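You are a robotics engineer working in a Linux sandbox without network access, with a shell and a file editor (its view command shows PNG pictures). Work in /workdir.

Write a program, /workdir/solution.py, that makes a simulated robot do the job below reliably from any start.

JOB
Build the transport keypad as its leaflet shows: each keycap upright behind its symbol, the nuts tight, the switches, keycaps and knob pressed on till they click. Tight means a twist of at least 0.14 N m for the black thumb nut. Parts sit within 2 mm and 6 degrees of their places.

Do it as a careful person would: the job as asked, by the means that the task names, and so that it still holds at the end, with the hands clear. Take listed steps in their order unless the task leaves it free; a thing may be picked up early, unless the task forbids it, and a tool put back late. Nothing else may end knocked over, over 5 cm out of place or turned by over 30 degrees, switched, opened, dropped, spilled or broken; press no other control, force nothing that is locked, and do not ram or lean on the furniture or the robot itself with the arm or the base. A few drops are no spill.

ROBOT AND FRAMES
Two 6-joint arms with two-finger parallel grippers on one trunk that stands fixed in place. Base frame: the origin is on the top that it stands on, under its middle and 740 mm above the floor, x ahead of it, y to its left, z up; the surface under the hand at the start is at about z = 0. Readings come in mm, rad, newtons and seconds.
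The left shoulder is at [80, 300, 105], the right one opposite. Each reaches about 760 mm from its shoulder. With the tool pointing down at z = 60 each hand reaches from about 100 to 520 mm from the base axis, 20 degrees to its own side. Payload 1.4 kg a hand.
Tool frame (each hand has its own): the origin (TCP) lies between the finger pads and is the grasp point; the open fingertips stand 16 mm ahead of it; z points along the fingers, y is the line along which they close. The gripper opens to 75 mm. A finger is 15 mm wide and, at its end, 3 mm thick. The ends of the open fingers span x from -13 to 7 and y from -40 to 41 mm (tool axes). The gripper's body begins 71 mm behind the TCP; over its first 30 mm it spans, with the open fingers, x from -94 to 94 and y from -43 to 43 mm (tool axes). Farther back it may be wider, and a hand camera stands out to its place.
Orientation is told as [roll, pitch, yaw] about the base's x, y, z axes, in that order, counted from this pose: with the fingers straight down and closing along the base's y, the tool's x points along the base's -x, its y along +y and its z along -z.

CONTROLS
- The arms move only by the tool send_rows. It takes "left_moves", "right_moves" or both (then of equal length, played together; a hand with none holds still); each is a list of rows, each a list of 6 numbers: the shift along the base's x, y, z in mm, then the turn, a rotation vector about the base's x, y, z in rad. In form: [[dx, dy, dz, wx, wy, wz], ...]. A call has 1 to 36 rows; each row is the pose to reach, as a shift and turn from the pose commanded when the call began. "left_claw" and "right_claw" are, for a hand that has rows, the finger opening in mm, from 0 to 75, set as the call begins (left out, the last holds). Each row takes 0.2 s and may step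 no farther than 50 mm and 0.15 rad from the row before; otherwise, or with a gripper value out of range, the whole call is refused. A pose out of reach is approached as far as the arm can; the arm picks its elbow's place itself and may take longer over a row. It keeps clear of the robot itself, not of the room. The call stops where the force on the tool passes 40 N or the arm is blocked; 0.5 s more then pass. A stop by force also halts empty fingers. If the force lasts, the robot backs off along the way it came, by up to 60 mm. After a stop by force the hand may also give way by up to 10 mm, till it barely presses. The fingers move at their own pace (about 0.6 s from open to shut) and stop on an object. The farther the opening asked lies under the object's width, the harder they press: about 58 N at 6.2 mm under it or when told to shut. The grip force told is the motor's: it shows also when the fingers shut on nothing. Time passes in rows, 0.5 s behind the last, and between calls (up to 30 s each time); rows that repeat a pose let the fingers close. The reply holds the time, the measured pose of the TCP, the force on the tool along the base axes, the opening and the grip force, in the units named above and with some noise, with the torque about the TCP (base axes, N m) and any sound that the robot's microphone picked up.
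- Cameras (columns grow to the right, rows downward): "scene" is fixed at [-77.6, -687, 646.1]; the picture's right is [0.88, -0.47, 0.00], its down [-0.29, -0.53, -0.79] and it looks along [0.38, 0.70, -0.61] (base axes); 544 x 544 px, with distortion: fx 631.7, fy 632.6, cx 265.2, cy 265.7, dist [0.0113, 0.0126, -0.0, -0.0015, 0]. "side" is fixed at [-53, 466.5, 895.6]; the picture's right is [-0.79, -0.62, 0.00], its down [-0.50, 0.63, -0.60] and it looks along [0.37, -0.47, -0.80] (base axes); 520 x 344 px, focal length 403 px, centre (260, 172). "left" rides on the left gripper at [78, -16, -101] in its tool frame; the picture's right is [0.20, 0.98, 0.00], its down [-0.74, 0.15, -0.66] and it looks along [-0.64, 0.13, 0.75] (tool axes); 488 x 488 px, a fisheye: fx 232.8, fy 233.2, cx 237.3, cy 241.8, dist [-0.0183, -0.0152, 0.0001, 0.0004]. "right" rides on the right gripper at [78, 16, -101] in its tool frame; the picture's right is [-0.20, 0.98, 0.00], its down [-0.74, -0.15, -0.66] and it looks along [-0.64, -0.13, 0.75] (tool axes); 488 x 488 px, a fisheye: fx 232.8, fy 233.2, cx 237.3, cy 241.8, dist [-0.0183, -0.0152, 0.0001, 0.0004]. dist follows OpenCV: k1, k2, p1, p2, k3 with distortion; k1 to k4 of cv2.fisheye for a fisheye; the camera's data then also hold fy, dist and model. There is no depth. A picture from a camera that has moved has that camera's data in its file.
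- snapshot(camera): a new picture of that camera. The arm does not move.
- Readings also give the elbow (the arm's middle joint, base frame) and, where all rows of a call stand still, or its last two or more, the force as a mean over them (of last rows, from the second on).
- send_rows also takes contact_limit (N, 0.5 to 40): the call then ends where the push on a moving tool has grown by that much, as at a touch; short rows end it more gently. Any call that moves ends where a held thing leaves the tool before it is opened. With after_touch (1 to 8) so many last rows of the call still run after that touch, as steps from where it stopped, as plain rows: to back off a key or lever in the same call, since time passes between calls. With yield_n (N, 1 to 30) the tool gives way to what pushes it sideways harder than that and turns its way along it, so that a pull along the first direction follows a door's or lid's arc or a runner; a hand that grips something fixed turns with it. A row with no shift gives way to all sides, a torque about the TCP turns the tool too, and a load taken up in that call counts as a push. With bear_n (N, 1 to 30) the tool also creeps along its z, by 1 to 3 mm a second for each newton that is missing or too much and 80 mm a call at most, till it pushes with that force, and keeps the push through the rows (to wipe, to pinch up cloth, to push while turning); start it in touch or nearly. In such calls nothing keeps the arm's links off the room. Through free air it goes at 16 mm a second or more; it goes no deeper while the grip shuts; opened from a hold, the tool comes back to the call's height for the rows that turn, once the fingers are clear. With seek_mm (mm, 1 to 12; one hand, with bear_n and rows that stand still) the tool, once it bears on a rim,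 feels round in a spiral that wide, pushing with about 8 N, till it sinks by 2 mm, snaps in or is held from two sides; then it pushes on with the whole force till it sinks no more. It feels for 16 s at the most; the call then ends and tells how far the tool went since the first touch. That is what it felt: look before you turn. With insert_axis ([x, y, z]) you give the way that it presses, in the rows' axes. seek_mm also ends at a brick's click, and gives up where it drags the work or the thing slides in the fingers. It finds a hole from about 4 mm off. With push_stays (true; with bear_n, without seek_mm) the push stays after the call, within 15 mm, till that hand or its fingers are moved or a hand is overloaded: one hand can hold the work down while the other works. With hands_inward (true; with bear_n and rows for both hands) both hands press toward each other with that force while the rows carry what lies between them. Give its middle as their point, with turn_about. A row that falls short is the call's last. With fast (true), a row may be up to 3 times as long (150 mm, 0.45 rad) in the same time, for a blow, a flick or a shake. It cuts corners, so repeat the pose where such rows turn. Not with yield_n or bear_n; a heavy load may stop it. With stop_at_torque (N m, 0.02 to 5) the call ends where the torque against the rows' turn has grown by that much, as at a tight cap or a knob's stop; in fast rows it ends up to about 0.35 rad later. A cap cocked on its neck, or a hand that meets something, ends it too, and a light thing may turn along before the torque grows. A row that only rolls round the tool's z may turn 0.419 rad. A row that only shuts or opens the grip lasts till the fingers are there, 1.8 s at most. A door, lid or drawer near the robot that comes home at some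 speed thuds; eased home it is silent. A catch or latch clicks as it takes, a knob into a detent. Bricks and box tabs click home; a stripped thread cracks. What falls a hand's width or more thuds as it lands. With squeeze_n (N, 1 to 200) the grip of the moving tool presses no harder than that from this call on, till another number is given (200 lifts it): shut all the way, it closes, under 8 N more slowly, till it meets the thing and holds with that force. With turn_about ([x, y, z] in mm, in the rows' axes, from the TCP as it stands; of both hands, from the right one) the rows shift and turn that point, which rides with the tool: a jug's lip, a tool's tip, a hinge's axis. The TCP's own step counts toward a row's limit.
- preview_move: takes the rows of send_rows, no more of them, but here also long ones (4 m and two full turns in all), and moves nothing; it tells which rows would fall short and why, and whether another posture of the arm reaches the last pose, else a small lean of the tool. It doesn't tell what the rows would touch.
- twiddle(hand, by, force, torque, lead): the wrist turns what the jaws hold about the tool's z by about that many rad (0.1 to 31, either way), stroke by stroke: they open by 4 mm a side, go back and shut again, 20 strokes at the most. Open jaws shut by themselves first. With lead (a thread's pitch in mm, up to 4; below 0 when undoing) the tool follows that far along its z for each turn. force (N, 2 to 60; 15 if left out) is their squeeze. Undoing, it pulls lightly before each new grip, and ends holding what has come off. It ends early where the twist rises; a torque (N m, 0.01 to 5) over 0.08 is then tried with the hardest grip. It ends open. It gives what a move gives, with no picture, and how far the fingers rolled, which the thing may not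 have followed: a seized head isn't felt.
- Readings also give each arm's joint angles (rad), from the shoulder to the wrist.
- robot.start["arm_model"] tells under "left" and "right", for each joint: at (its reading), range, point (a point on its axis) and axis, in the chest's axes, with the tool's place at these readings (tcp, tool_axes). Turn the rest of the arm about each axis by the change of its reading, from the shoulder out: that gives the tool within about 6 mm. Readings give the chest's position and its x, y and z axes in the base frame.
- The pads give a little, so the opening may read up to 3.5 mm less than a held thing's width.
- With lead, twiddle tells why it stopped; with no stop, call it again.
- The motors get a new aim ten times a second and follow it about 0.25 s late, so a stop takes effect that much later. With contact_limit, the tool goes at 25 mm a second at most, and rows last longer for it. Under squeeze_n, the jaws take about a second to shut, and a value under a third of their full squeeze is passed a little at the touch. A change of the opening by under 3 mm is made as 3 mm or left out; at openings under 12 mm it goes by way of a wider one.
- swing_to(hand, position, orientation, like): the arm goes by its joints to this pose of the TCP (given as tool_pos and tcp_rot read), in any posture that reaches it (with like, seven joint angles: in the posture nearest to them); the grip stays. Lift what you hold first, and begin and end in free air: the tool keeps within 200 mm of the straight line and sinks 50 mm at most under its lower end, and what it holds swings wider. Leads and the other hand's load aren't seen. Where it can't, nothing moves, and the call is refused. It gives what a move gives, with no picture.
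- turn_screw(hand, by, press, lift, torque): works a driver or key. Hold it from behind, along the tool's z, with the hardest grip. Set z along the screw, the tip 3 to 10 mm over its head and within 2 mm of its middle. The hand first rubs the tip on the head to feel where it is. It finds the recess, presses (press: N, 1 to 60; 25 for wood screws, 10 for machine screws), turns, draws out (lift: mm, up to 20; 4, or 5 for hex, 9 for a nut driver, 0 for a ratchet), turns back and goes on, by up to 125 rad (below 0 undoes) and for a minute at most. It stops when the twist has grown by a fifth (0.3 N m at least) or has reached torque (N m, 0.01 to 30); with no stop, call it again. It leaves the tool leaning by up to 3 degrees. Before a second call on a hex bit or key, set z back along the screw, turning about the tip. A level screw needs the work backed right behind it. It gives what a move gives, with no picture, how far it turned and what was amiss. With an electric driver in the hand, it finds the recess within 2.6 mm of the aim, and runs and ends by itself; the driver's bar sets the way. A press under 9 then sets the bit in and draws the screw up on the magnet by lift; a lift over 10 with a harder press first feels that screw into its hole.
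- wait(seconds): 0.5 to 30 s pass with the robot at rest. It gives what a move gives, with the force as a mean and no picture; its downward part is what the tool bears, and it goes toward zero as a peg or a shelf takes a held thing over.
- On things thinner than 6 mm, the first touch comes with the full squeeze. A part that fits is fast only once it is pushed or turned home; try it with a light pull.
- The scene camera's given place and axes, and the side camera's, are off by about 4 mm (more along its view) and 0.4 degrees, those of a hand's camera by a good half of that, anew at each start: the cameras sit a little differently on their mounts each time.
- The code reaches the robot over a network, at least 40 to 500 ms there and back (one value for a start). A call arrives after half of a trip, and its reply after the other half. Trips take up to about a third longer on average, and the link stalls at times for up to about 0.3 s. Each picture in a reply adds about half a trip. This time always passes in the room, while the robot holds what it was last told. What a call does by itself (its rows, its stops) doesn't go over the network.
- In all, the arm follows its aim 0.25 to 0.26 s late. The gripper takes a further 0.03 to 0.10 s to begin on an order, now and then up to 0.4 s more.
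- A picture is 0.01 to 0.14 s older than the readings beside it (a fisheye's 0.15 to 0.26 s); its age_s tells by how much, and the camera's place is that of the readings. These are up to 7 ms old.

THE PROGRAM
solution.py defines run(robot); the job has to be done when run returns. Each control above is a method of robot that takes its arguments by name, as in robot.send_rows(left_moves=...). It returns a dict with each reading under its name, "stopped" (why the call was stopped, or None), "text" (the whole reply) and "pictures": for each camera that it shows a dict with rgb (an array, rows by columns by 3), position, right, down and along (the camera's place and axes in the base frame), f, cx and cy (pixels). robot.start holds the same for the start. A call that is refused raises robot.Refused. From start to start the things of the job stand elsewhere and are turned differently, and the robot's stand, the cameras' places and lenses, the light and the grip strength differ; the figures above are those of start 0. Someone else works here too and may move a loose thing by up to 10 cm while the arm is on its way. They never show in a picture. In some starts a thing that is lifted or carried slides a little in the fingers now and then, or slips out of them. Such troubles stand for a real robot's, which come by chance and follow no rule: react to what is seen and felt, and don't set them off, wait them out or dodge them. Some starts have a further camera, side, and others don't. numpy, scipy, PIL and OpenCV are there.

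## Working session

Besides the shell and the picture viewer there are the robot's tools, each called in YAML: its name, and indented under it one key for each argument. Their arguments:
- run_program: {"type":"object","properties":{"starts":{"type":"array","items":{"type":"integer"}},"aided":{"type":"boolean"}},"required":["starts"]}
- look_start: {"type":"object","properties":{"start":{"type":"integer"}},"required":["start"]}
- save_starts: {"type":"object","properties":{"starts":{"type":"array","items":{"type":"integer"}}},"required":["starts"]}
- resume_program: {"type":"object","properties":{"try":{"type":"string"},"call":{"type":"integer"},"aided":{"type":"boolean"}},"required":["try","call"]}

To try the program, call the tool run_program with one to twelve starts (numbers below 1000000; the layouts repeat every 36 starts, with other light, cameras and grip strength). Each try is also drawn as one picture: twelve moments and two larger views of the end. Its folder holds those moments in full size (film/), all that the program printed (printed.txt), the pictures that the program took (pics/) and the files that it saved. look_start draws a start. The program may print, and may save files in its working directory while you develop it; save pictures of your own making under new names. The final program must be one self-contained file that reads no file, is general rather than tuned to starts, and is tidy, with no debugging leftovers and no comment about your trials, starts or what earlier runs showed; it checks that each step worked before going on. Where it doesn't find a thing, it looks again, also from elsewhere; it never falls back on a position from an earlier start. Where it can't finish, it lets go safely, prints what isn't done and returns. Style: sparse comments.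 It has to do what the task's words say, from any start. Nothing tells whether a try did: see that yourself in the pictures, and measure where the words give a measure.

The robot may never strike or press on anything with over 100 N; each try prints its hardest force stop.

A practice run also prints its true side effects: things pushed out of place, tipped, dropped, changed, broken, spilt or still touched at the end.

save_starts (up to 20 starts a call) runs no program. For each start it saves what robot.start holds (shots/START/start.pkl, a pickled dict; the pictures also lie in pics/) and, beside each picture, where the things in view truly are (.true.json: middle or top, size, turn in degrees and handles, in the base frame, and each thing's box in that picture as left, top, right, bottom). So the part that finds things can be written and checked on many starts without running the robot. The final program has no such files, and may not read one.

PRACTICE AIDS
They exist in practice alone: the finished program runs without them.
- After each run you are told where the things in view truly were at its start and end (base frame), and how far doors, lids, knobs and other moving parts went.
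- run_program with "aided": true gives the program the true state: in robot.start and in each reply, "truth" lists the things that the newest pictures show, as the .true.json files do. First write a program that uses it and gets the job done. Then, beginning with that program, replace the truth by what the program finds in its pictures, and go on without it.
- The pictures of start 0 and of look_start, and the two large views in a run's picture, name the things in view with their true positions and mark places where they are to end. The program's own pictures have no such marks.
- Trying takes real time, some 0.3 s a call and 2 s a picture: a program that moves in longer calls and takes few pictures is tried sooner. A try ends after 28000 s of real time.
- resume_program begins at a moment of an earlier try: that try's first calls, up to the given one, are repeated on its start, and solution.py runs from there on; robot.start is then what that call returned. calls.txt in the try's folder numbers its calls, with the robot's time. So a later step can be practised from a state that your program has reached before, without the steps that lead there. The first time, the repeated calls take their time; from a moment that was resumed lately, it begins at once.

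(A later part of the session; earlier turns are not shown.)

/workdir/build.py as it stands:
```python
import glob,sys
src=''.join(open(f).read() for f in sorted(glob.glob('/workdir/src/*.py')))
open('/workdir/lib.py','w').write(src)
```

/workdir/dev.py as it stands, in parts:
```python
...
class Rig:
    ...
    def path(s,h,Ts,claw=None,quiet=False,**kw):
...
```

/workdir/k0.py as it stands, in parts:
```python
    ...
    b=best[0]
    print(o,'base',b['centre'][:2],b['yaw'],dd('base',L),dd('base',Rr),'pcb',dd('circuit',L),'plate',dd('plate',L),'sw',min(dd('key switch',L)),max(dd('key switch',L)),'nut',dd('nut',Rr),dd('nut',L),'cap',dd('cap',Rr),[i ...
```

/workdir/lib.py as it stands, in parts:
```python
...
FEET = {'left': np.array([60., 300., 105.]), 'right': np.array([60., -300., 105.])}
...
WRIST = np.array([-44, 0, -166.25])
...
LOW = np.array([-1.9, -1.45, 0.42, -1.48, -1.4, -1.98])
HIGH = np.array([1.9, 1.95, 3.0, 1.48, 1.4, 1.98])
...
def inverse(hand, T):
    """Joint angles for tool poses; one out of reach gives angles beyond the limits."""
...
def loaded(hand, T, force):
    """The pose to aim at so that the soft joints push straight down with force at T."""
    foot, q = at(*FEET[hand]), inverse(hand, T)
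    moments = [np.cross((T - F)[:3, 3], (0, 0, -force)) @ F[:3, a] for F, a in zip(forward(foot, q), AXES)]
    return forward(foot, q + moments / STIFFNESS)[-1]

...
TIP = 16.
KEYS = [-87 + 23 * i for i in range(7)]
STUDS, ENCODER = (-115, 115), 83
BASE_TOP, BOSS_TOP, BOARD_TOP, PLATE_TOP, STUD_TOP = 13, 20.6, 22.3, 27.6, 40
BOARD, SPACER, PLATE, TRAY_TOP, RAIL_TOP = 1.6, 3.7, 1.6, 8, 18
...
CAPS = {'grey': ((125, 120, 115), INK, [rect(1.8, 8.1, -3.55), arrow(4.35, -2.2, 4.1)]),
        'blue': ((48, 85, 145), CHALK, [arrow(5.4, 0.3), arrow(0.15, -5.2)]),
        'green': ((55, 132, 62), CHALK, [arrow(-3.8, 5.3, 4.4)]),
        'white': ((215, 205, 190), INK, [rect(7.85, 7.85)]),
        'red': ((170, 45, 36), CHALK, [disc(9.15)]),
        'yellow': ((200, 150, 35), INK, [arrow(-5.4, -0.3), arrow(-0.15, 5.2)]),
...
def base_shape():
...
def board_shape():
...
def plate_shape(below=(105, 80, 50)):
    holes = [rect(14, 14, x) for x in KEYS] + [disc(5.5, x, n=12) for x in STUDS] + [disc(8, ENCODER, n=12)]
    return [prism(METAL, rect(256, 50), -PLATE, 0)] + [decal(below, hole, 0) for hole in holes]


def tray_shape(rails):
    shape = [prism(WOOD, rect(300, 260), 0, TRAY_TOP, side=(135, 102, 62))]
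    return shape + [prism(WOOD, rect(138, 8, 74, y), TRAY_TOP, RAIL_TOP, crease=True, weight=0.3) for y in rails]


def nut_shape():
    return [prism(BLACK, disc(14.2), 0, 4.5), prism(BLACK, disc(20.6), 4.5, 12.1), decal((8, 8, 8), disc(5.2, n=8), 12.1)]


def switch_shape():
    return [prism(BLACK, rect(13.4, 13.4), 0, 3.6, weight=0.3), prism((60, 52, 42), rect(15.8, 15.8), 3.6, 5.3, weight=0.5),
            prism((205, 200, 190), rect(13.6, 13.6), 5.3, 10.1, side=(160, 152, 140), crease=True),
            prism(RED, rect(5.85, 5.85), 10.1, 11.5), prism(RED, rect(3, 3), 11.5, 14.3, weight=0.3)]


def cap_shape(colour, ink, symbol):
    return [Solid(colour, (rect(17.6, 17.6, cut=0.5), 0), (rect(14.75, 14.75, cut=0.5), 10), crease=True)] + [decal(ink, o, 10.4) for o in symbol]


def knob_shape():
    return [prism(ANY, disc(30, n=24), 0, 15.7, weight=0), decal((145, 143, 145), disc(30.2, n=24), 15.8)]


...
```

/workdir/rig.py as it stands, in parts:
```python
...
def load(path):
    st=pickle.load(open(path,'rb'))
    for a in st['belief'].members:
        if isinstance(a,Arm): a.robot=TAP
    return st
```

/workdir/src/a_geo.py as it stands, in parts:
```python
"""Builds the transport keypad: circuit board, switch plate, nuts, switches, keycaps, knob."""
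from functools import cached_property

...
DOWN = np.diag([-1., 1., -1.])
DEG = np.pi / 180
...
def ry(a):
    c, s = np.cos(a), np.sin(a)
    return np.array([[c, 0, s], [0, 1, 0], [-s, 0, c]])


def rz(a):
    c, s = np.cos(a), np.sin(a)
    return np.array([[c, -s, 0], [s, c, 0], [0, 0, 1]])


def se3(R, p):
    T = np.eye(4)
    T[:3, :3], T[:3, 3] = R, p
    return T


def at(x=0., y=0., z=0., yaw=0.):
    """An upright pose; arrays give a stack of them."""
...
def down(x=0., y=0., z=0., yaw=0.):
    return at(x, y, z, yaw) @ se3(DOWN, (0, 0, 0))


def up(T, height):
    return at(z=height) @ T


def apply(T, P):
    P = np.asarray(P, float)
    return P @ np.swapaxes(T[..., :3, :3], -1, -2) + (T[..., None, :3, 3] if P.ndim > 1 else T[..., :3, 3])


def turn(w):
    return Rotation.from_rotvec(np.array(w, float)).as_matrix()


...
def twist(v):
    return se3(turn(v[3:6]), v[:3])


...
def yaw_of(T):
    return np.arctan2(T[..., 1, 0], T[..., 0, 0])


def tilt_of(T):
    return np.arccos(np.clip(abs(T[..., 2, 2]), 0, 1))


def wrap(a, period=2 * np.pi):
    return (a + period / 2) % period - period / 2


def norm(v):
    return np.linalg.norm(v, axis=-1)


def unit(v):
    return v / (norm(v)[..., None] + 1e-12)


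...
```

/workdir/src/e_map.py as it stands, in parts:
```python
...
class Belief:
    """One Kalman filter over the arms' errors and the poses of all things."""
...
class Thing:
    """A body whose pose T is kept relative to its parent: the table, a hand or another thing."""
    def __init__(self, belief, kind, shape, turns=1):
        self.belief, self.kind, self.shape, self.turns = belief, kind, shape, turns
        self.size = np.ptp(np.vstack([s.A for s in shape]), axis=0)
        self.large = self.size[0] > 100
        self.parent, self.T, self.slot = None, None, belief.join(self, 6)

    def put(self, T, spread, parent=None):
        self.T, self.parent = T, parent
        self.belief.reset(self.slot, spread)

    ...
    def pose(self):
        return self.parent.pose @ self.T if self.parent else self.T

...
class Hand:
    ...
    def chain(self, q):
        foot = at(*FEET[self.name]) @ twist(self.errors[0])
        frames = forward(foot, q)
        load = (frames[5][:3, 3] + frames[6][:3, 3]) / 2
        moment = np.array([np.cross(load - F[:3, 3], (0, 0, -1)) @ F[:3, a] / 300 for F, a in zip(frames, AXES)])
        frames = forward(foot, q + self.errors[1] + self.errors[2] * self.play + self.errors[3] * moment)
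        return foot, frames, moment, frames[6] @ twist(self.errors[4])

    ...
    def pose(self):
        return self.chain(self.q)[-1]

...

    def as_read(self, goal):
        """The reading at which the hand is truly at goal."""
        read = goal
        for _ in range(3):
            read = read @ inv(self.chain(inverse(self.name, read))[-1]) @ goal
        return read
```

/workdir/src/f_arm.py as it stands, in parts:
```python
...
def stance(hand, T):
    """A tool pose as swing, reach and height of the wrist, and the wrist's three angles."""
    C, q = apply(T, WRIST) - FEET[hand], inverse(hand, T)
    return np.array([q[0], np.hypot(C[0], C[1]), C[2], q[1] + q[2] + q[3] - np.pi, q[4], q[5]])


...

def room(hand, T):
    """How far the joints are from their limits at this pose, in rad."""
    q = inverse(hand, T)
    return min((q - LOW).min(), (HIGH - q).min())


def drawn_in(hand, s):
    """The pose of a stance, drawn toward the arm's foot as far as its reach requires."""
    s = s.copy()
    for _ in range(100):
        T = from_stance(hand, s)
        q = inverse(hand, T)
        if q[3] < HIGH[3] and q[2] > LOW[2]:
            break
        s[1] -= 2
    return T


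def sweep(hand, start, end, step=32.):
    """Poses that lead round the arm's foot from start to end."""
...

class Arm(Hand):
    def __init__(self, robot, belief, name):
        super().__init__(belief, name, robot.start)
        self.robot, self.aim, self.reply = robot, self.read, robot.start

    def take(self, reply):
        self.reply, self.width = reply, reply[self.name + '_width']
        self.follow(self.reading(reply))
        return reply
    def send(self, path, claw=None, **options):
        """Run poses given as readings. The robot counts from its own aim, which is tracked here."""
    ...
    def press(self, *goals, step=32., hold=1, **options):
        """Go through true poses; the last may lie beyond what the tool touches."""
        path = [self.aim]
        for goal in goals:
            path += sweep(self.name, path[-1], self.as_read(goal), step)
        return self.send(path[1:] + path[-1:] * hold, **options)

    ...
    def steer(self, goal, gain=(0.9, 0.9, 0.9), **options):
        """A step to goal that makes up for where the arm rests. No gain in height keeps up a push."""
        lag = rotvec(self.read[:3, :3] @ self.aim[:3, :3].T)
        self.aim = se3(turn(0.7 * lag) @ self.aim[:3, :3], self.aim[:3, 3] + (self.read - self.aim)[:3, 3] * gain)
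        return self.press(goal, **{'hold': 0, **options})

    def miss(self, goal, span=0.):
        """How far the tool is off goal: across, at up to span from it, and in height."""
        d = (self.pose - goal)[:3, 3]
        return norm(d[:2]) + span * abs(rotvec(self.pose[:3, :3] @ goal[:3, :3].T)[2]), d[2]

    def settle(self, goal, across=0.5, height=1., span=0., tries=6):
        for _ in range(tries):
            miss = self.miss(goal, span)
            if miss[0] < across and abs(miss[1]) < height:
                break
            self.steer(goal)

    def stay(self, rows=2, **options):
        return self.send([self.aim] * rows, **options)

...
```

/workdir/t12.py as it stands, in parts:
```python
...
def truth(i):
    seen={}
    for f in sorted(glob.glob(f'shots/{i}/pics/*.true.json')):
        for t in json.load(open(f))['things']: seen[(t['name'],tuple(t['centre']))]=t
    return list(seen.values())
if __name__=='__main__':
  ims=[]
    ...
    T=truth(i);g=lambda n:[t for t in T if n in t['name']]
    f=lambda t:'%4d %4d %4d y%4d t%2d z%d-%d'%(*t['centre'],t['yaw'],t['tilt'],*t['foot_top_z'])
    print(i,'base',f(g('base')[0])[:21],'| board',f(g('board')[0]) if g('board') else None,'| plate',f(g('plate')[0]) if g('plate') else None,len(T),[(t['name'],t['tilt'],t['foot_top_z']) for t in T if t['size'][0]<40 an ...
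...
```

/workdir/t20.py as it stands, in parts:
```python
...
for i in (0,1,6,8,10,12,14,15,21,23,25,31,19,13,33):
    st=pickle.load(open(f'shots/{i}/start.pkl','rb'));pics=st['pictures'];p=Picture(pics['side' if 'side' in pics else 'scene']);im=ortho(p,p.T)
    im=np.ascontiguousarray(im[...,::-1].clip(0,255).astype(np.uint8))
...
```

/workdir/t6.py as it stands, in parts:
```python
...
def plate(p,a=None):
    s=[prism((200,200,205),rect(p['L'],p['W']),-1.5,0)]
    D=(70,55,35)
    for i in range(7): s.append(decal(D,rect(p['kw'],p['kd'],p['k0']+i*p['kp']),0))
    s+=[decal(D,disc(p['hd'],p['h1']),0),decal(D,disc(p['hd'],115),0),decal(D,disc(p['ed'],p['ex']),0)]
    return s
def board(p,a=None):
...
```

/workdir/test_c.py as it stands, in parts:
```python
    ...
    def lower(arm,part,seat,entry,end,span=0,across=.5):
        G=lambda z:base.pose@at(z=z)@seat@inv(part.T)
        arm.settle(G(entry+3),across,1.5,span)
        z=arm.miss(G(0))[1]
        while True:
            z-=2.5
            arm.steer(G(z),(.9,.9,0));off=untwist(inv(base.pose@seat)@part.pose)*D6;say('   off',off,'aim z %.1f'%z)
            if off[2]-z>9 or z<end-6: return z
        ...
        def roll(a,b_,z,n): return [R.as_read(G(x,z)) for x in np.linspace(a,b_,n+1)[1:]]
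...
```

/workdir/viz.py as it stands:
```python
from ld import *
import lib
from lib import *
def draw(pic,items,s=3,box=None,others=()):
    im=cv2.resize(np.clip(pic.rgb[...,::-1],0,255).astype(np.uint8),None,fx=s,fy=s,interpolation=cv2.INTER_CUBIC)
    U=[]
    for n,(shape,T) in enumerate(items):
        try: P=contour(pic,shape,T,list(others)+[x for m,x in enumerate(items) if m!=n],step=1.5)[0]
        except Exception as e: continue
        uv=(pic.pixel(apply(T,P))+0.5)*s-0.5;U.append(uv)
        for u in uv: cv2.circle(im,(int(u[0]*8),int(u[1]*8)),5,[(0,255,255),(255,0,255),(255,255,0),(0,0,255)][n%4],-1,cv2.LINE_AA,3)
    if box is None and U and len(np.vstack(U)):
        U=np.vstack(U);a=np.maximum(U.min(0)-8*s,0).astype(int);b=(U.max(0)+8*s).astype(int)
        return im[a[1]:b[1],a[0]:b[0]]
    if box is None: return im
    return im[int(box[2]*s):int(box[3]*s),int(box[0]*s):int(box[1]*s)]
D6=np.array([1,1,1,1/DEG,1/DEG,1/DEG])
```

```bash
cd /workdir && python3 - <<'E'
import re
p='src/f_arm.py';s=open(p).read()
a=s.index('def room(hand, T):');b=s.index('def drawn_in')
s=s[:a]+s[b:]
s=s.replace("""        self.robot, self.aim, self.reply = robot, self.read, robot.start

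""","""        self.robot, self.aim, self.reply = robot, self.read, robot.start
        self.held, self.cast = None, np.zeros(3)

""")
s=s.replace("""    def stay(self, rows=2, **options):""","""    def lower(self, goal, start, across=0.5, span=0.):
        \"\"\"Feel down from start over goal till something bears the tool; gives its height over goal.\"\"\"
        self.settle(up(goal, start), across, 1.5, span)
        z = self.miss(goal)[1]
        while self.miss(goal)[1] - z < 8 and z > -14:
            z -= 2.5 if z > start - 9 else 5
            self.steer(up(goal, z), (0.9, 0.9, 0))
        return self.miss(goal)[1]

    def push(self, forces):
        \"\"\"Push down harder and harder till a click is heard, then ease off.\"\"\"
        for force in forces:
            rest = self.read
            self.send(sweep(self.name, self.aim, loaded(self.name, rest, force), 10) + [loaded(self.name, rest, force)])
            if self.reply.get('heard') or self.reply['stopped']:
                break
        clicked = bool(self.reply.get('heard'))
        self.send(sweep(self.name, self.aim, self.read, 15))
        return clicked

    def stay(self, rows=2, **options):""")
open(p,'w').write(s)
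p='src/e_map.py';s=open(p).read()
s=s.replace("""    def as_read(self, goal):""","""    def room(self, T):
        \"\"\"How far the joints are from their limits at true tool poses, in rad.\"\"\"
        foot = at(*FEET[self.name])
        q = inverse(self.name, foot @ inv(foot @ twist(self.errors[0])) @ T) - self.errors[1]
        return np.minimum(q - LOW, HIGH - q).min(-1)

    def as_read(self, goal):""")
open(p,'w').write(s)
E
cat > src/h_plan.py <<'E'

# ---------------------------------------------------------------- planning

HULL = np.array([(x, y, z) for x in (-94, 0, 100) for y in (-45, 45) for z in (-71, -115)], float)
HOVER, RISE, RELAY, SPARE = 47, 22, 1.5, 14


def finger_points(width, margin=2.):
    levels = (TIP, -6, 3), (8, -11, 4), (0, -18, 5.5), (-12, -29, 7), (-34, -45, 16)
    return np.array([(x, side * (width / 2 + y), z) for z, back, thick in levels for side in (1, -1)
                     for x in np.linspace(back - margin, 7 + margin, 5) for y in (0, thick + margin)])


def footprint(thing, margin, step=12):
    """Points all over a thing's underside."""
    x, y = (np.linspace(-half, half, int(2 * half / step) + 2) for half in thing.size[:2] / 2 + margin)
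    return np.stack(np.broadcast_arrays(x, y[:, None], thing.bottom), -1).reshape(-1, 3)


def cross_grips(width, tips):
    return [(down(z=tips + TIP, yaw=k * np.pi / 2), width, 0) for k in range(4)]


def edge_grips(depths, pitches):
    return [(se3(ry(pitch * DEG), (x, 0, -depth)) @ down(z=TIP, yaw=yaw), 50, (x / 70) ** 2 + (pitch / 20) ** 2 + cost)
            for x in range(-90, 91, 15) for yaw in (0, np.pi) for pitch in pitches for depth, cost in depths]


class Part(Thing):
    """A thing that is handled.

    ways are (tool pose in its axes, width there, cost). It belongs at seat on home, which it first meets entry higher."""

    def __init__(self, belief, kind, shape, ways, squeeze, turns=1, home=None, seat=None, entry=0.):
        super().__init__(belief, kind, shape, turns)
        poses, self.widths, self.costs = map(np.array, zip(*ways[:max(len(ways) // turns, 1)]))
        self.spins = at(yaw=np.arange(turns) * 2 * np.pi / turns)
        self.grips = self.spins[:, None] @ poses
        self.squeeze, self.home, self.seat, self.entry = squeeze, home, seat, entry
        self.done = False

    @property
    def nominal(self):
        return self.home.nominal @ self.seat if self.home else np.eye(4)

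    @property
    def hover(self):
        return HOVER - self.nominal[2, 3] - self.bottom


class Bench:
    """The work place: what lies where, what the hands reach and how a part can get to its seat."""

    def __init__(self, robot):
        belief = Belief()
        self.arms = [Arm(robot, belief, name) for name in FEET]
        self.trays = [Thing(belief, 'rack', tray_shape((-65, 65))), Thing(belief, 'tray', tray_shape(()))]
        ribs = [(T, (36, 8)[k % 2], 0.5 * (k % 2)) for k, (T, _, _) in enumerate(cross_grips(0, BASE_TOP + 1))]
        spacers = [(down(x, 0, 0.5 + TIP, yaw), 34.5, 2 + (x / 50) ** 2) for x in (-52.5, 16.5) for yaw in (0, np.pi)]
        self.base = base = Part(belief, 'base', base_shape(), ribs, 60)
        self.board = Part(belief, 'board', board_shape(), edge_grips(((4.6, 0), (3.2, 0.5)), (-24, -12, 0, 12, 24)) + spacers, 30,
                          1, base, at(z=BOARD_TOP), STUD_TOP - BOSS_TOP)
        self.plate = plate = Part(belief, 'plate', plate_shape(), edge_grips(((4, 0),), (0,)), 30,
                                  1, base, at(z=PLATE_TOP), STUD_TOP - PLATE_TOP + PLATE)
        self.nuts = [Part(belief, 'nut', nut_shape(), cross_grips(20.6, 5.5), 20, 24, base, at(x, 0, PLATE_TOP), STUD_TOP - PLATE_TOP)
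                     for x in STUDS]
        self.switches = [Part(belief, 'switch', switch_shape(), cross_grips(13.2, 6.3), 40, 4, plate, at(x, 0, -4.1), 4.1) for x in KEYS]
        self.caps = [Part(belief, name, cap_shape(*look), cross_grips(16.5, 3), 30, {'white': 4, 'red': 4, 'purple': 2}.get(name, 1),
                          plate, at(x, 0, 5.5), 5) for x, (name, look) in zip(KEYS, CAPS.items())]
        self.knob = Part(belief, 'knob', knob_shape(), cross_grips(31, 6), 40, 24, self.board, at(ENCODER, 0, 7), 12)
        self.small = [*self.nuts, *self.switches, *self.caps, self.knob]
        self.parts = [self.board, plate, *self.small]
        self.things = [*self.trays, base, *self.parts]

    def gap(self, P, *without):
        """How far sets of points stay off the table and the things, up to 20; nothing may pass under a thing."""
        least = np.minimum(P[..., 2], 20)
        for thing in self.things:
            if thing.T is None or thing in without:
                continue
            Q = apply(inv(thing.pose), P)
            near = (abs(Q[..., :2]) < thing.size[:2] / 2 + 20).all(-1)
            Q, apart = Q[near], least[near]
            for s in thing.shape:
                if np.ptp(s.A[:, 2]) > 0.1:
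                    apart = np.minimum(apart, (Q @ s.N.T - s.d)[:, s.N[:, 2] > -0.5].max(-1))
            least[near] = apart
        return least.min(-1)

    def inset(self, x, y):
        """How far places lie inside the nearer tray's edge."""
        P = np.stack(np.broadcast_arrays(x, y, 0.), -1)
        return np.max([(t.size[:2] / 2 - abs(apply(inv(t.T), P)[..., :2])).min(-1) if t.T is not None else P[..., 2] - 99
                       for t in self.trays], 0)

    def ground(self, x, y):
        return TRAY_TOP * (self.inset(x, y) > 0)

    def clearance(self, arm, T):
        """How far the gripper's body and the wrist stay off the mast, the other arm, the sides and the leaflet."""
        wrist = apply(T, WRIST)
        motor = wrist + 100 * unit((wrist - FEET[arm.name]) * (1, 1, 0))
        x, y, z = np.moveaxis(np.concatenate([apply(T, HULL), motor[..., None, :]], -2), -1, 0)
        left, right = (t.T[:2, 3] for t in self.trays)
        middle = (left + right) / 2
        leaflet = np.maximum(middle[0] + 172 + 0.3 * z - x, abs(y - middle[1]) - 260)
        return np.min([np.hypot(x, y) - 45, y * np.sign(FEET[arm.name][1]) + 230, left[1] + 280 - y, y - right[1] + 300, leaflet], 0).min(-1)

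    def strain(self, arm, T, rise=0.):
        """The cost of working at tool poses; infinite where they are out of reach or too near the surroundings."""
        room, cost = np.minimum(arm.room(T), arm.room(up(T, rise))), np.full(T.shape[:-2], np.inf)
        clear = self.clearance(arm, T[room > 0])
        cost[room > 0] = np.where(clear > 0, np.exp(-room[room > 0] / 0.1) + np.exp(-abs(clear) / 15), np.inf)
        return cost

    def picking(self, arm, part):
        """The cost of each grip on a part where it lies."""
        T = part.pose @ part.grips
        points = np.array([np.vstack([finger_points(w), finger_points(w + SPARE)]) for w in part.widths])
        gap = self.gap(apply(T, points), part)
        return self.strain(arm, T, RISE) + part.costs + np.where(gap > -0.3, np.exp(-abs(gap) / 0.7), np.inf)

    def placing(self, arm, part, poses, ways=slice(None)):
        """The cost of each grip on a part that stands loose at poses."""
        return self.strain(arm, poses[..., None, None, :, :] @ part.grips[:, ways], RISE)

    def seating(self, arm, part, bases, ways=slice(None)):
        """The cost of each grip on a part at its seat. Keys leave room for fingers only across the base; nuts need a stroke."""
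        grips = part.nominal @ part.grips[:, ways]
        usable = (abs(grips[..., 1, 1]) > 0.7) | (part.kind == 'nut')
        cost = np.full(bases.shape[:-2] + usable.shape, np.inf)
        cost[..., usable] = self.strain(arm, bases[..., None, :, :] @ grips[usable], part.hover)
        if part.kind == 'nut':
            cost = np.mean([np.roll(cost, k, -2) for k in range(-3, 4)], 0) + np.isinf(cost).mean(-2, keepdims=True) * 3 - 1
        return cost

    def transfer(self, part, putting, poses):
        """The least cost of taking a part straight to each of poses."""
        best = np.full(poses.shape[:-2], np.inf)
        for arm in self.arms:
            cost = self.picking(arm, part).min(0)
            ways = np.argsort(cost)[:min(np.isfinite(cost).sum(), 24)]
            if len(ways):
                best = np.minimum(best, (putting(arm, part, poses, ways).min(-2) + cost[ways]).min(-1))
        return best

    def best_grip(self, part, putting, pose):
        """Cost, arm and grip for taking a part straight to pose."""
        costs = np.array([self.picking(arm, part) + putting(arm, part, pose).min(0) for arm in self.arms])
        side, spin, way = np.unravel_index(costs.argmin(), costs.shape)
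        return costs.min(), self.arms[side], (spin, way)

    def base_place(self):
        """Where on the table the base serves best, all parts considered, or None."""
        poses = at(*np.meshgrid(np.arange(130, 400, 15), np.arange(-240, 241, 15), np.arange(0, 360, 10) * DEG, indexing='ij')[:2], 0,
                   np.arange(0, 360, 10) * DEG).reshape(-1, 4, 4)
        points = footprint(self.base, 10, 30)
        points = points[abs(points[:, :2] / points[-1, :2]).max(1) > 0.99]
        poses = poses[norm(apply(poses, points)[..., :2]).min(-1) > 60]
        poses = poses[self.gap(apply(poses, points), self.base) > 0]
        total = self.transfer(self.base, self.placing, poses)
        for part in self.parts:
            poses, total = poses[np.isfinite(total)], total[np.isfinite(total)]
            cost = self.transfer(part, self.seating, poses) if part.T is not None else np.inf
            if not part.large or part.T is None:
                cost = np.minimum(cost, RELAY + np.min([self.seating(arm, part, poses).min((-1, -2)) for arm in self.arms], 0))
            total = total + cost * (3 if part.large else 1)
        return poses[total.argmin()] if np.isfinite(total).any() else None

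    def stopover(self, part):
        """A free place to which a hand can take a small part and from which a hand can seat it, or None."""
        x, y = (a.ravel() for a in np.meshgrid(np.arange(120., 480, 20), np.arange(-500., 501, 20)))
        places = at(x, y, self.ground(x, y))[abs(self.inset(x, y)) > 15]
        places = places[self.gap(apply(up(places, 1), footprint(part, 24)), part) > 0.5]
        poses = (places[:, None] @ at(yaw=np.arange(0, 2 * np.pi / part.turns - 0.01, np.pi / 6))).reshape(-1, 4, 4)
        onward = [(self.placing(arm, part, poses).min(-2) + self.seating(arm, part, self.base.pose).min(0)).min(-1) for arm in self.arms]
        cost = self.transfer(part, self.placing, poses) + np.min(onward, 0) + norm(poses[:, :2, 3] - part.pose[:2, 3]) / 1000
        return poses[cost.argmin()] if np.isfinite(cost).any() else None

    def vantage(self, arm, point, roll):
        """A tool pose from which the hand's camera has a near view of a point, and its cost."""
        swing = np.arctan2(*(point - FEET[arm.name])[1::-1])
        options = [(pitch, turned, far) for pitch in (0, 0.2, 0.4, 0.6) for turned in np.arange(-1.5, 1.6, 0.3) for far in (75, 100, 130, 170)]
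        T = np.array([se3(rz(swing) @ ry(-pitch) @ rz(turned) @ DOWN, point) @ at(-25, 0, -far) for pitch, turned, far in options])
        pitch, turned, far = np.transpose(options)
        cost = self.strain(arm, T) + pitch + 0.5 * (turned - roll) ** 2 + far / 50
        cost[self.gap(apply(T, finger_points(75))) < 15] = np.inf
        return cost.min(), T[cost.argmin()]

    def route(self, arm, goal):
        """Readings that lead up, across and down to goal, as low and direct as keeps clear of everything."""
        points, ends = finger_points(arm.width + SPARE), (arm.pose, goal)
        if arm.held:
            points = np.vstack([points, apply(arm.held.T, footprint(arm.held, 2))])
        readings, options = (arm.aim, arm.as_read(goal)), []
        for height, radius in itertools.product((30, 42, 54, 70, 85), (500, 330, 280, 230)):
            above = [stance(arm.name, up(read, max(height - apply(T, points)[:, 2].min(), 0))) for read, T in zip(readings, ends)]
            inward = [np.where(np.arange(6) == 1, np.minimum(s, radius), s) for s in above]
            marks = [drawn_in(arm.name, s) for s in (above[0], *inward, above[1])]
            T = np.array([arm.chain(inverse(arm.name, read))[-1] for read in through(arm.name, marks, 12)])
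            margin = min(self.gap(apply(T, points), arm.held).min() - 11, self.clearance(arm, T).min() + 3)
            options.append((margin, marks))
            if margin > 0:
                break
        return through(arm.name, [readings[0], *max(options, key=lambda o: o[0])[1], readings[1]], 20 if arm.held and arm.held.large else 32)
E
python3 - <<'E'
p='/workdir/src/f_arm.py';s=open(p).read()
s=s.replace('''class Arm(Hand):''','''def through(hand, marks, step):
    legs = [sweep(hand, A, B, step) for A, B in zip(marks, marks[1:]) if abs(A - B).max() > 0.01]
    return sum(legs, []) or marks[-1:]


class Arm(Hand):''')
s=s.replace('''        path = [self.aim]
        for goal in goals:
            path += sweep(self.name, path[-1], self.as_read(goal), step)
        return self.send(path[1:] + path[-1:] * hold, **options)''','''        path = through(self.name, [self.aim, *map(self.as_read, goals)], step)
        return self.send(path + path[-1:] * hold, **options)''')
open(p,'w').write(s)
p='/workdir/src/e_map.py';s=open(p).read()
s=s.replace("""        self.size = np.ptp(np.vstack([s.A for s in shape]), axis=0)
        self.large = self.size[0] > 100
""","""        corners = np.vstack([s.A for s in shape])
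        self.size, self.bottom = np.ptp(corners, axis=0), corners[:, 2].min()
        self.large = self.size[0] > 100
""")
open(p,'w').write(s)
p='/workdir/src/a_geo.py';s=open(p).read()
s=s.replace("from functools import cached_property","import itertools\nfrom functools import cached_property")
open(p,'w').write(s)
E
python3 build.py
cat > t23.py <<'E'
# planner against the true layouts
from viz import *
import sys,time,json,glob
from t12 import truth
np.set_printoptions(precision=1,suppress=True,linewidth=200)
class FR: pass
rng=np.random.default_rng(0)
def bench(i):
    r=FR();r.start=pickle.load(open(f'shots/{i}/start.pkl','rb'));B=Bench(r);T=truth(i);g=lambda n:[t for t in T if n in t['name']]
    P=lambda t,z:at(*t['centre'][:2],z,t['yaw']*DEG)
    sp=(1,)*6
    B.base.put(P(g('base')[0],0),sp);pl=P(g('plate')[0],19.6);B.plate.put(pl,sp)
    sw=[t for t in T if t['name']=='key switch'];nuts=g('nut')
    ry_=np.median([t['yaw'] for t in T if t['name']=='key switch' ])
    cy=np.mean([t['centre'][1] for t in sw]);cx=np.median([t['centre'][0] for t in sw])+50
    B.trays[0].put(at(pl[0,3]-38,pl[1,3],0,wrap(yaw_of(pl)+np.pi/2)*(i!=29)),sp)
    c=np.mean([t['centre'][:2] for t in nuts],0);B.trays[1].put(at(c[0]-100,c[1]-58,0,0),sp)
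    b=g('board')[0];t=b['tilt']*DEG;lo,hi=b['foot_top_z'];best=None
    # the tilt's direction is not told: take the one that rests on the things below
    for a in np.arange(0,360,5)*DEG:
        R=turn(t*np.array([np.cos(a),np.sin(a),0]))@rz(b['yaw']*DEG);X=se3(R,b['centre'])@at(z=-7.7)
        C=apply(X,np.array([(x,y,z) for x in(-128,128) for y in(-25,25) for z in(-1.6,17)]));F=apply(X,footprint(B.board,0,4))
        e=abs(C[:,2].min()-lo)+abs(C[:,2].max()-hi)+abs(B.gap(F[None],B.board)[0])
        if best is None or e<best[0]: best=e,X
    B.board.put(best[1],sp)
    for p,t in zip(B.switches,sw): p.put(P(t,8),sp)
    for p,t in zip(B.nuts,nuts): p.put(P(t,8),sp)
    rest={'red':(8,86),'yellow':(-87,-1),'purple':(-17,-29),'knob':(76,-60)}
    for p in B.caps+[B.knob]:
        if g(p.kind): p.put(P(g(p.kind)[0],8),sp)
        else: p.put(B.trays[1].T@at(*rest[p.kind],8,-np.pi/2 if rng.random()<.7 else rng.random()*6.3),sp)
    return B,best[0]
if __name__=='__main__':
  ims=[]
  for i in map(int,sys.argv[1:]) if sys.argv[1:] else range(36):
    B,e=bench(i);t0=time.process_time();X=B.base_place();t1=time.process_time()-t0
    if X is None: print(i,'NO PLACE','e%.1f'%e,[B.picking(a,B.board).min() for a in B.arms]);continue
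    c,a,g=B.best_grip(B.base,B.placing,X);out='base %s %s%d c%.1f'%(np.r_[X[:2,3],yaw_of(X)/DEG].round().astype(int),a.name[0],g[1],c);B.base.put(X,(1,)*6)
    for p in B.parts:
        c,a,g=B.best_grip(p,B.seating,X)
        if p.large:
            G=p.grips[g];out+=' | %s %s c%.1f x%.0f p%.0f w%.0f'%(p.kind,a.name[0],c,apply(G,(0,0,TIP))[0],tilt_of(G)/DEG,p.widths[g[1]])+' |'*(p is B.plate)
        elif np.isfinite(c): out+=' %s%.1f'%(a.name[0],c) if c>.6 else ' '+a.name[0]
        else: out+=' RELAY' if B.stopover(p) is not None else ' STUCK'
        p.put(p.nominal,(1,)*6,B.base)
    print(i,'e%.1f %.0fs'%(e,t1),out,flush=True)
E
export OMP_NUM_THREADS=1 OPENBLAS_NUM_THREADS=1; python3 t23.py 0 1 6 7 12
```

```text
0 e2.3 3s base [220 -45  30] r0 c0.1 | board l c1.0 x30 p12 w50 | plate l c0.1 x0 p0 w50 | r r l l l l l l l r r r r r r r r
1 e1.8 3s base [250  30 150] l2 c0.1 | board l c1.1 x-60 p0 w50 | plate l c0.0 x0 p0 w50 | r r l l l l l l l r r r r r r r r
6 e0.4 2s base [220 -90  10] r0 c0.0 | board l c0.6 x-15 p12 w50 | plate l c0.2 x0 p0 w50 | r r l l l r l l r r r r r r r r r
7 NO PLACE e1.3 [np.float64(2.189895407251331), np.float64(inf)]
12 e1.3 3s base [ 220  105 -140] l2 c0.0 | board l c1.9 x-15 p24 w50 | plate l c0.1 x0 p0 w50 | l1.0 r1.1 l l l l l l l l RELAY RELAY RELAY l r r r
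```

```bash
cd /workdir && export OMP_NUM_THREADS=1 OPENBLAS_NUM_THREADS=1; (python3 t23.py $(seq 0 17) > o1.txt & python3 t23.py $(seq 18 35) > o2.txt; wait); cat o1.txt o2.txt | sed 's/ l l l l l l l/ 7l/; s/ r r r r r r r r/ 8r/; s/plate l //;s/board l //'
```

```text
0 e2.3 2s base [220 -45  30] r0 c0.1 | c1.0 x30 p12 w50 | c0.1 x0 p0 w50 | r r 7l 8r
1 e1.8 3s base [250  30 150] l2 c0.1 | c1.1 x-60 p0 w50 | c0.0 x0 p0 w50 | r r 7l 8r
2 e1.0 3s base [250  30 -30] l3 c0.9 | c0.4 x-30 p0 w50 | c0.1 x0 p0 w50 | r r 7l 8r
3 e1.9 3s base [250  30 150] l2 c0.0 | c0.5 x-15 p12 w50 | c0.1 x0 p0 w50 | r r 7l 8r
4 e1.3 4s base [250  30 -20] r2 c0.3 | c0.5 x-30 p0 w50 | c0.1 x0 p0 w50 | r r 7l 8r
5 e1.1 4s base [250  30 -20] l0 c0.1 | c1.4 x60 p0 w50 | c0.1 x0 p0 w50 | r r 7l 8r
6 e0.4 2s base [220 -90  10] r0 c0.0 | c0.6 x-15 p12 w50 | c0.2 x0 p0 w50 | r r l l l r l l 8r r
7 NO PLACE e1.3 [np.float64(2.189895407251331), np.float64(inf)]
8 e1.2 2s base [220 -60  30] r0 c0.0 | c0.8 x-15 p12 w50 | c0.1 x0 p0 w50 | r r 7l r r RELAY r r r r r
9 e1.1 4s base [250  30 150] l1 c0.6 | c1.8 x45 p0 w50 | c0.1 x0 p0 w50 | r r 7l 8r
10 e1.2 3s base [250  30 150] r0 c0.1 | c0.6 x-30 p12 w50 | c0.0 x0 p0 w50 | r r 7l 8r
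11 e0.9 3s base [250  30 -20] l0 c0.1 | c0.9 x45 p12 w50 | c0.1 x0 p0 w50 | r r 7l 8r
12 e1.3 3s base [ 220  105 -140] l2 c0.0 | c1.9 x-15 p24 w50 | c0.1 x0 p0 w50 | l1.0 r1.1 7l l RELAY RELAY RELAY l r r r
13 e1.3 2s base [250  30 -30] l0 c0.1 | c0.3 x15 p0 w50 | c0.1 x0 p0 w50 | r r 7l 8r
14 e0.2 3s base [250  30 150] r2 c0.2 | c0.6 x45 p0 w50 | c0.1 x0 p0 w50 | r r 7l 8r
15 e1.1 2s base [ 235   75 -170] l2 c0.0 | c1.4 x45 p12 w50 | c0.1 x0 p0 w50 | l1.0 r1.2 7l RELAY RELAY r0.7 r l r r r
16 e1.1 2s base [ 220  -45 -150] l0 c0.1 | c0.9 x-30 p12 w50 | c0.1 x0 p0 w50 | r r 7l 8r
17 e0.9 2s base [250  30 -30] l0 c0.1 | c0.3 x-15 p0 w50 | c0.1 x0 p0 w50 | r r 7l 8r
18 e0.3 4s base [250  45 -20] l0 c0.0 | c2.0 x-60 p12 w50 | c0.1 x0 p0 w50 | r r 7l 8r
19 e2.2 4s base [250  30 150] l2 c0.1 | c0.2 x-15 p0 w50 | c0.0 x0 p0 w50 | r r 7l 8r
20 e0.3 3s base [250  30 150] l2 c0.1 | c1.5 x-45 p12 w50 | c0.1 x0 p0 w50 | r r 7l 8r
21 e1.9 2s base [205 -90  20] r1 c0.6 | c2.7 x-15 p24 w50 | c0.1 x0 p0 w50 | r r l l l r l l 8r r
22 e2.3 3s base [250  30 -30] l0 c0.1 | c0.5 x15 p12 w50 | c0.1 x0 p0 w50 | r r 7l 8rTraceback (most recent call last):
  File "/workdir/t23.py", line 36, in <module>
    B,e=bench(i);t0=time.process_time();X=B.base_place();t1=time.process_time()-t0
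        ~~~~~^^^
  File "/workdir/t23.py", line 31, in bench
    else: p.put(B.trays[1].T@at(*rest[p.kind],8,-np.pi/2 if rng.random()<.7 else rng.random()*6.3),sp)
                                 ~~~~^^^^^^^^
KeyError: 'grey'
```

```bash
cd /workdir && python3 - <<'E'
p='/workdir/src/h_plan.py';s=open(p).read()
s=s.replace("""        gap = self.gap(apply(T, points), part)
""","""        gap = self.gap(apply(T, points), part, *self.parts[:(part is not self.base) * (2 - part.large)])
""")
open(p,'w').write(s)
p='/workdir/t23.py';s=open(p).read()
s=s.replace("rest={","rest={'grey':(-85,55),")
open(p,'w').write(s)
E
python3 build.py; export OMP_NUM_THREADS=1 OPENBLAS_NUM_THREADS=1; (python3 t23.py 7 9 18 20 23 24 25 26 > o1.txt & python3 t23.py $(seq 27 35) > o2.txt; wait); cat o1.txt o2.txt | sed 's/ l l l l l l l/ 7l/; s/ r r r r r r r r/ 8r/; s/plate l //;s/board l //'
```

```text
7 e1.3 4s base [ 175  -30 -130] l0 c0.2 | c2.3 x16 p0 w34 | c0.1 x0 p0 w50 | r r 7l 8r
9 e1.1 4s base [250  30 150] l1 c0.6 | c1.8 x45 p0 w50 | c0.1 x0 p0 w50 | r r 7l 8r
18 e0.3 4s base [250  30 -30] l0 c0.0 | c2.0 x-60 p12 w50 | c0.1 x0 p0 w50 | r r 7l 8r
20 e0.3 4s base [ 220  -45 -150] l2 c0.1 | c1.4 x-45 p12 w50 | c0.1 x0 p0 w50 | r r 7l 8r
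23 e1.9 3s base [250  30 -30] l0 c0.0 | c0.5 x0 p12 w50 | c0.1 x0 p0 w50 | r r 7l 8r
24 e1.3 3s base [ 160  -30 -120] l0 c0.1 | c1.5 x-30 p12 w50 | c0.1 x0 p0 w50 | r r 7l 8r
25 e1.3 3s base [250  30 -30] l0 c0.2 | c1.4 x30 p0 w50 | c0.1 x0 p0 w50 | r r 7l 8r
26 e0.6 2s base [265  15 -20] r2 c0.9 | c1.0 x-45 p12 w50 | c0.1 x0 p0 w50 | r r 7l 8r
27 e0.4 3s base [235 -60  20] r1 c1.2 | c2.1 x60 p0 w50 | c0.1 x0 p0 w50 | r r 7l 8r
28 e1.1 4s base [250  30 -30] l0 c0.1 | c0.8 x-45 p0 w50 | c0.1 x0 p0 w50 | r r 7l 8r
29 e1.8 3s base [250  30 150] l2 c0.0 | c0.6 x-15 p12 w50 | c0.1 x0 p0 w50 | r r 7l 8r
30 e1.3 4s base [250  15 -30] l0 c0.1 | c0.9 x-30 p0 w50 | c0.1 x0 p0 w50 | r r 7l r r r0.8 STUCK r r r r
31 e1.0 3s base [250  30 160] l2 c0.0 | c0.3 x15 p0 w50 | c0.0 x0 p0 w50 | r r 7l 8r
32 e2.0 3s base [250  30 150] r0 c0.7 | c0.2 x15 p0 w50 | c0.1 x0 p0 w50 | r r 7l 8r
33 e1.0 2s base [265 -45 -20] r2 c0.1 | c1.0 x-30 p12 w50 | c0.2 x0 p0 w50 | r r l l l l l l 8r r
34 e0.4 3s base [265  15 -20] l0 c0.1 | c0.9 x-30 p12 w50 | c0.2 x0 p0 w50 | r r 7l 8r
35 e0.9 3s base [250  30 160] l2 c0.1 | c1.5 x60 p12 w50 | c0.1 x0 p0 w50 | r r 7l 8r
```

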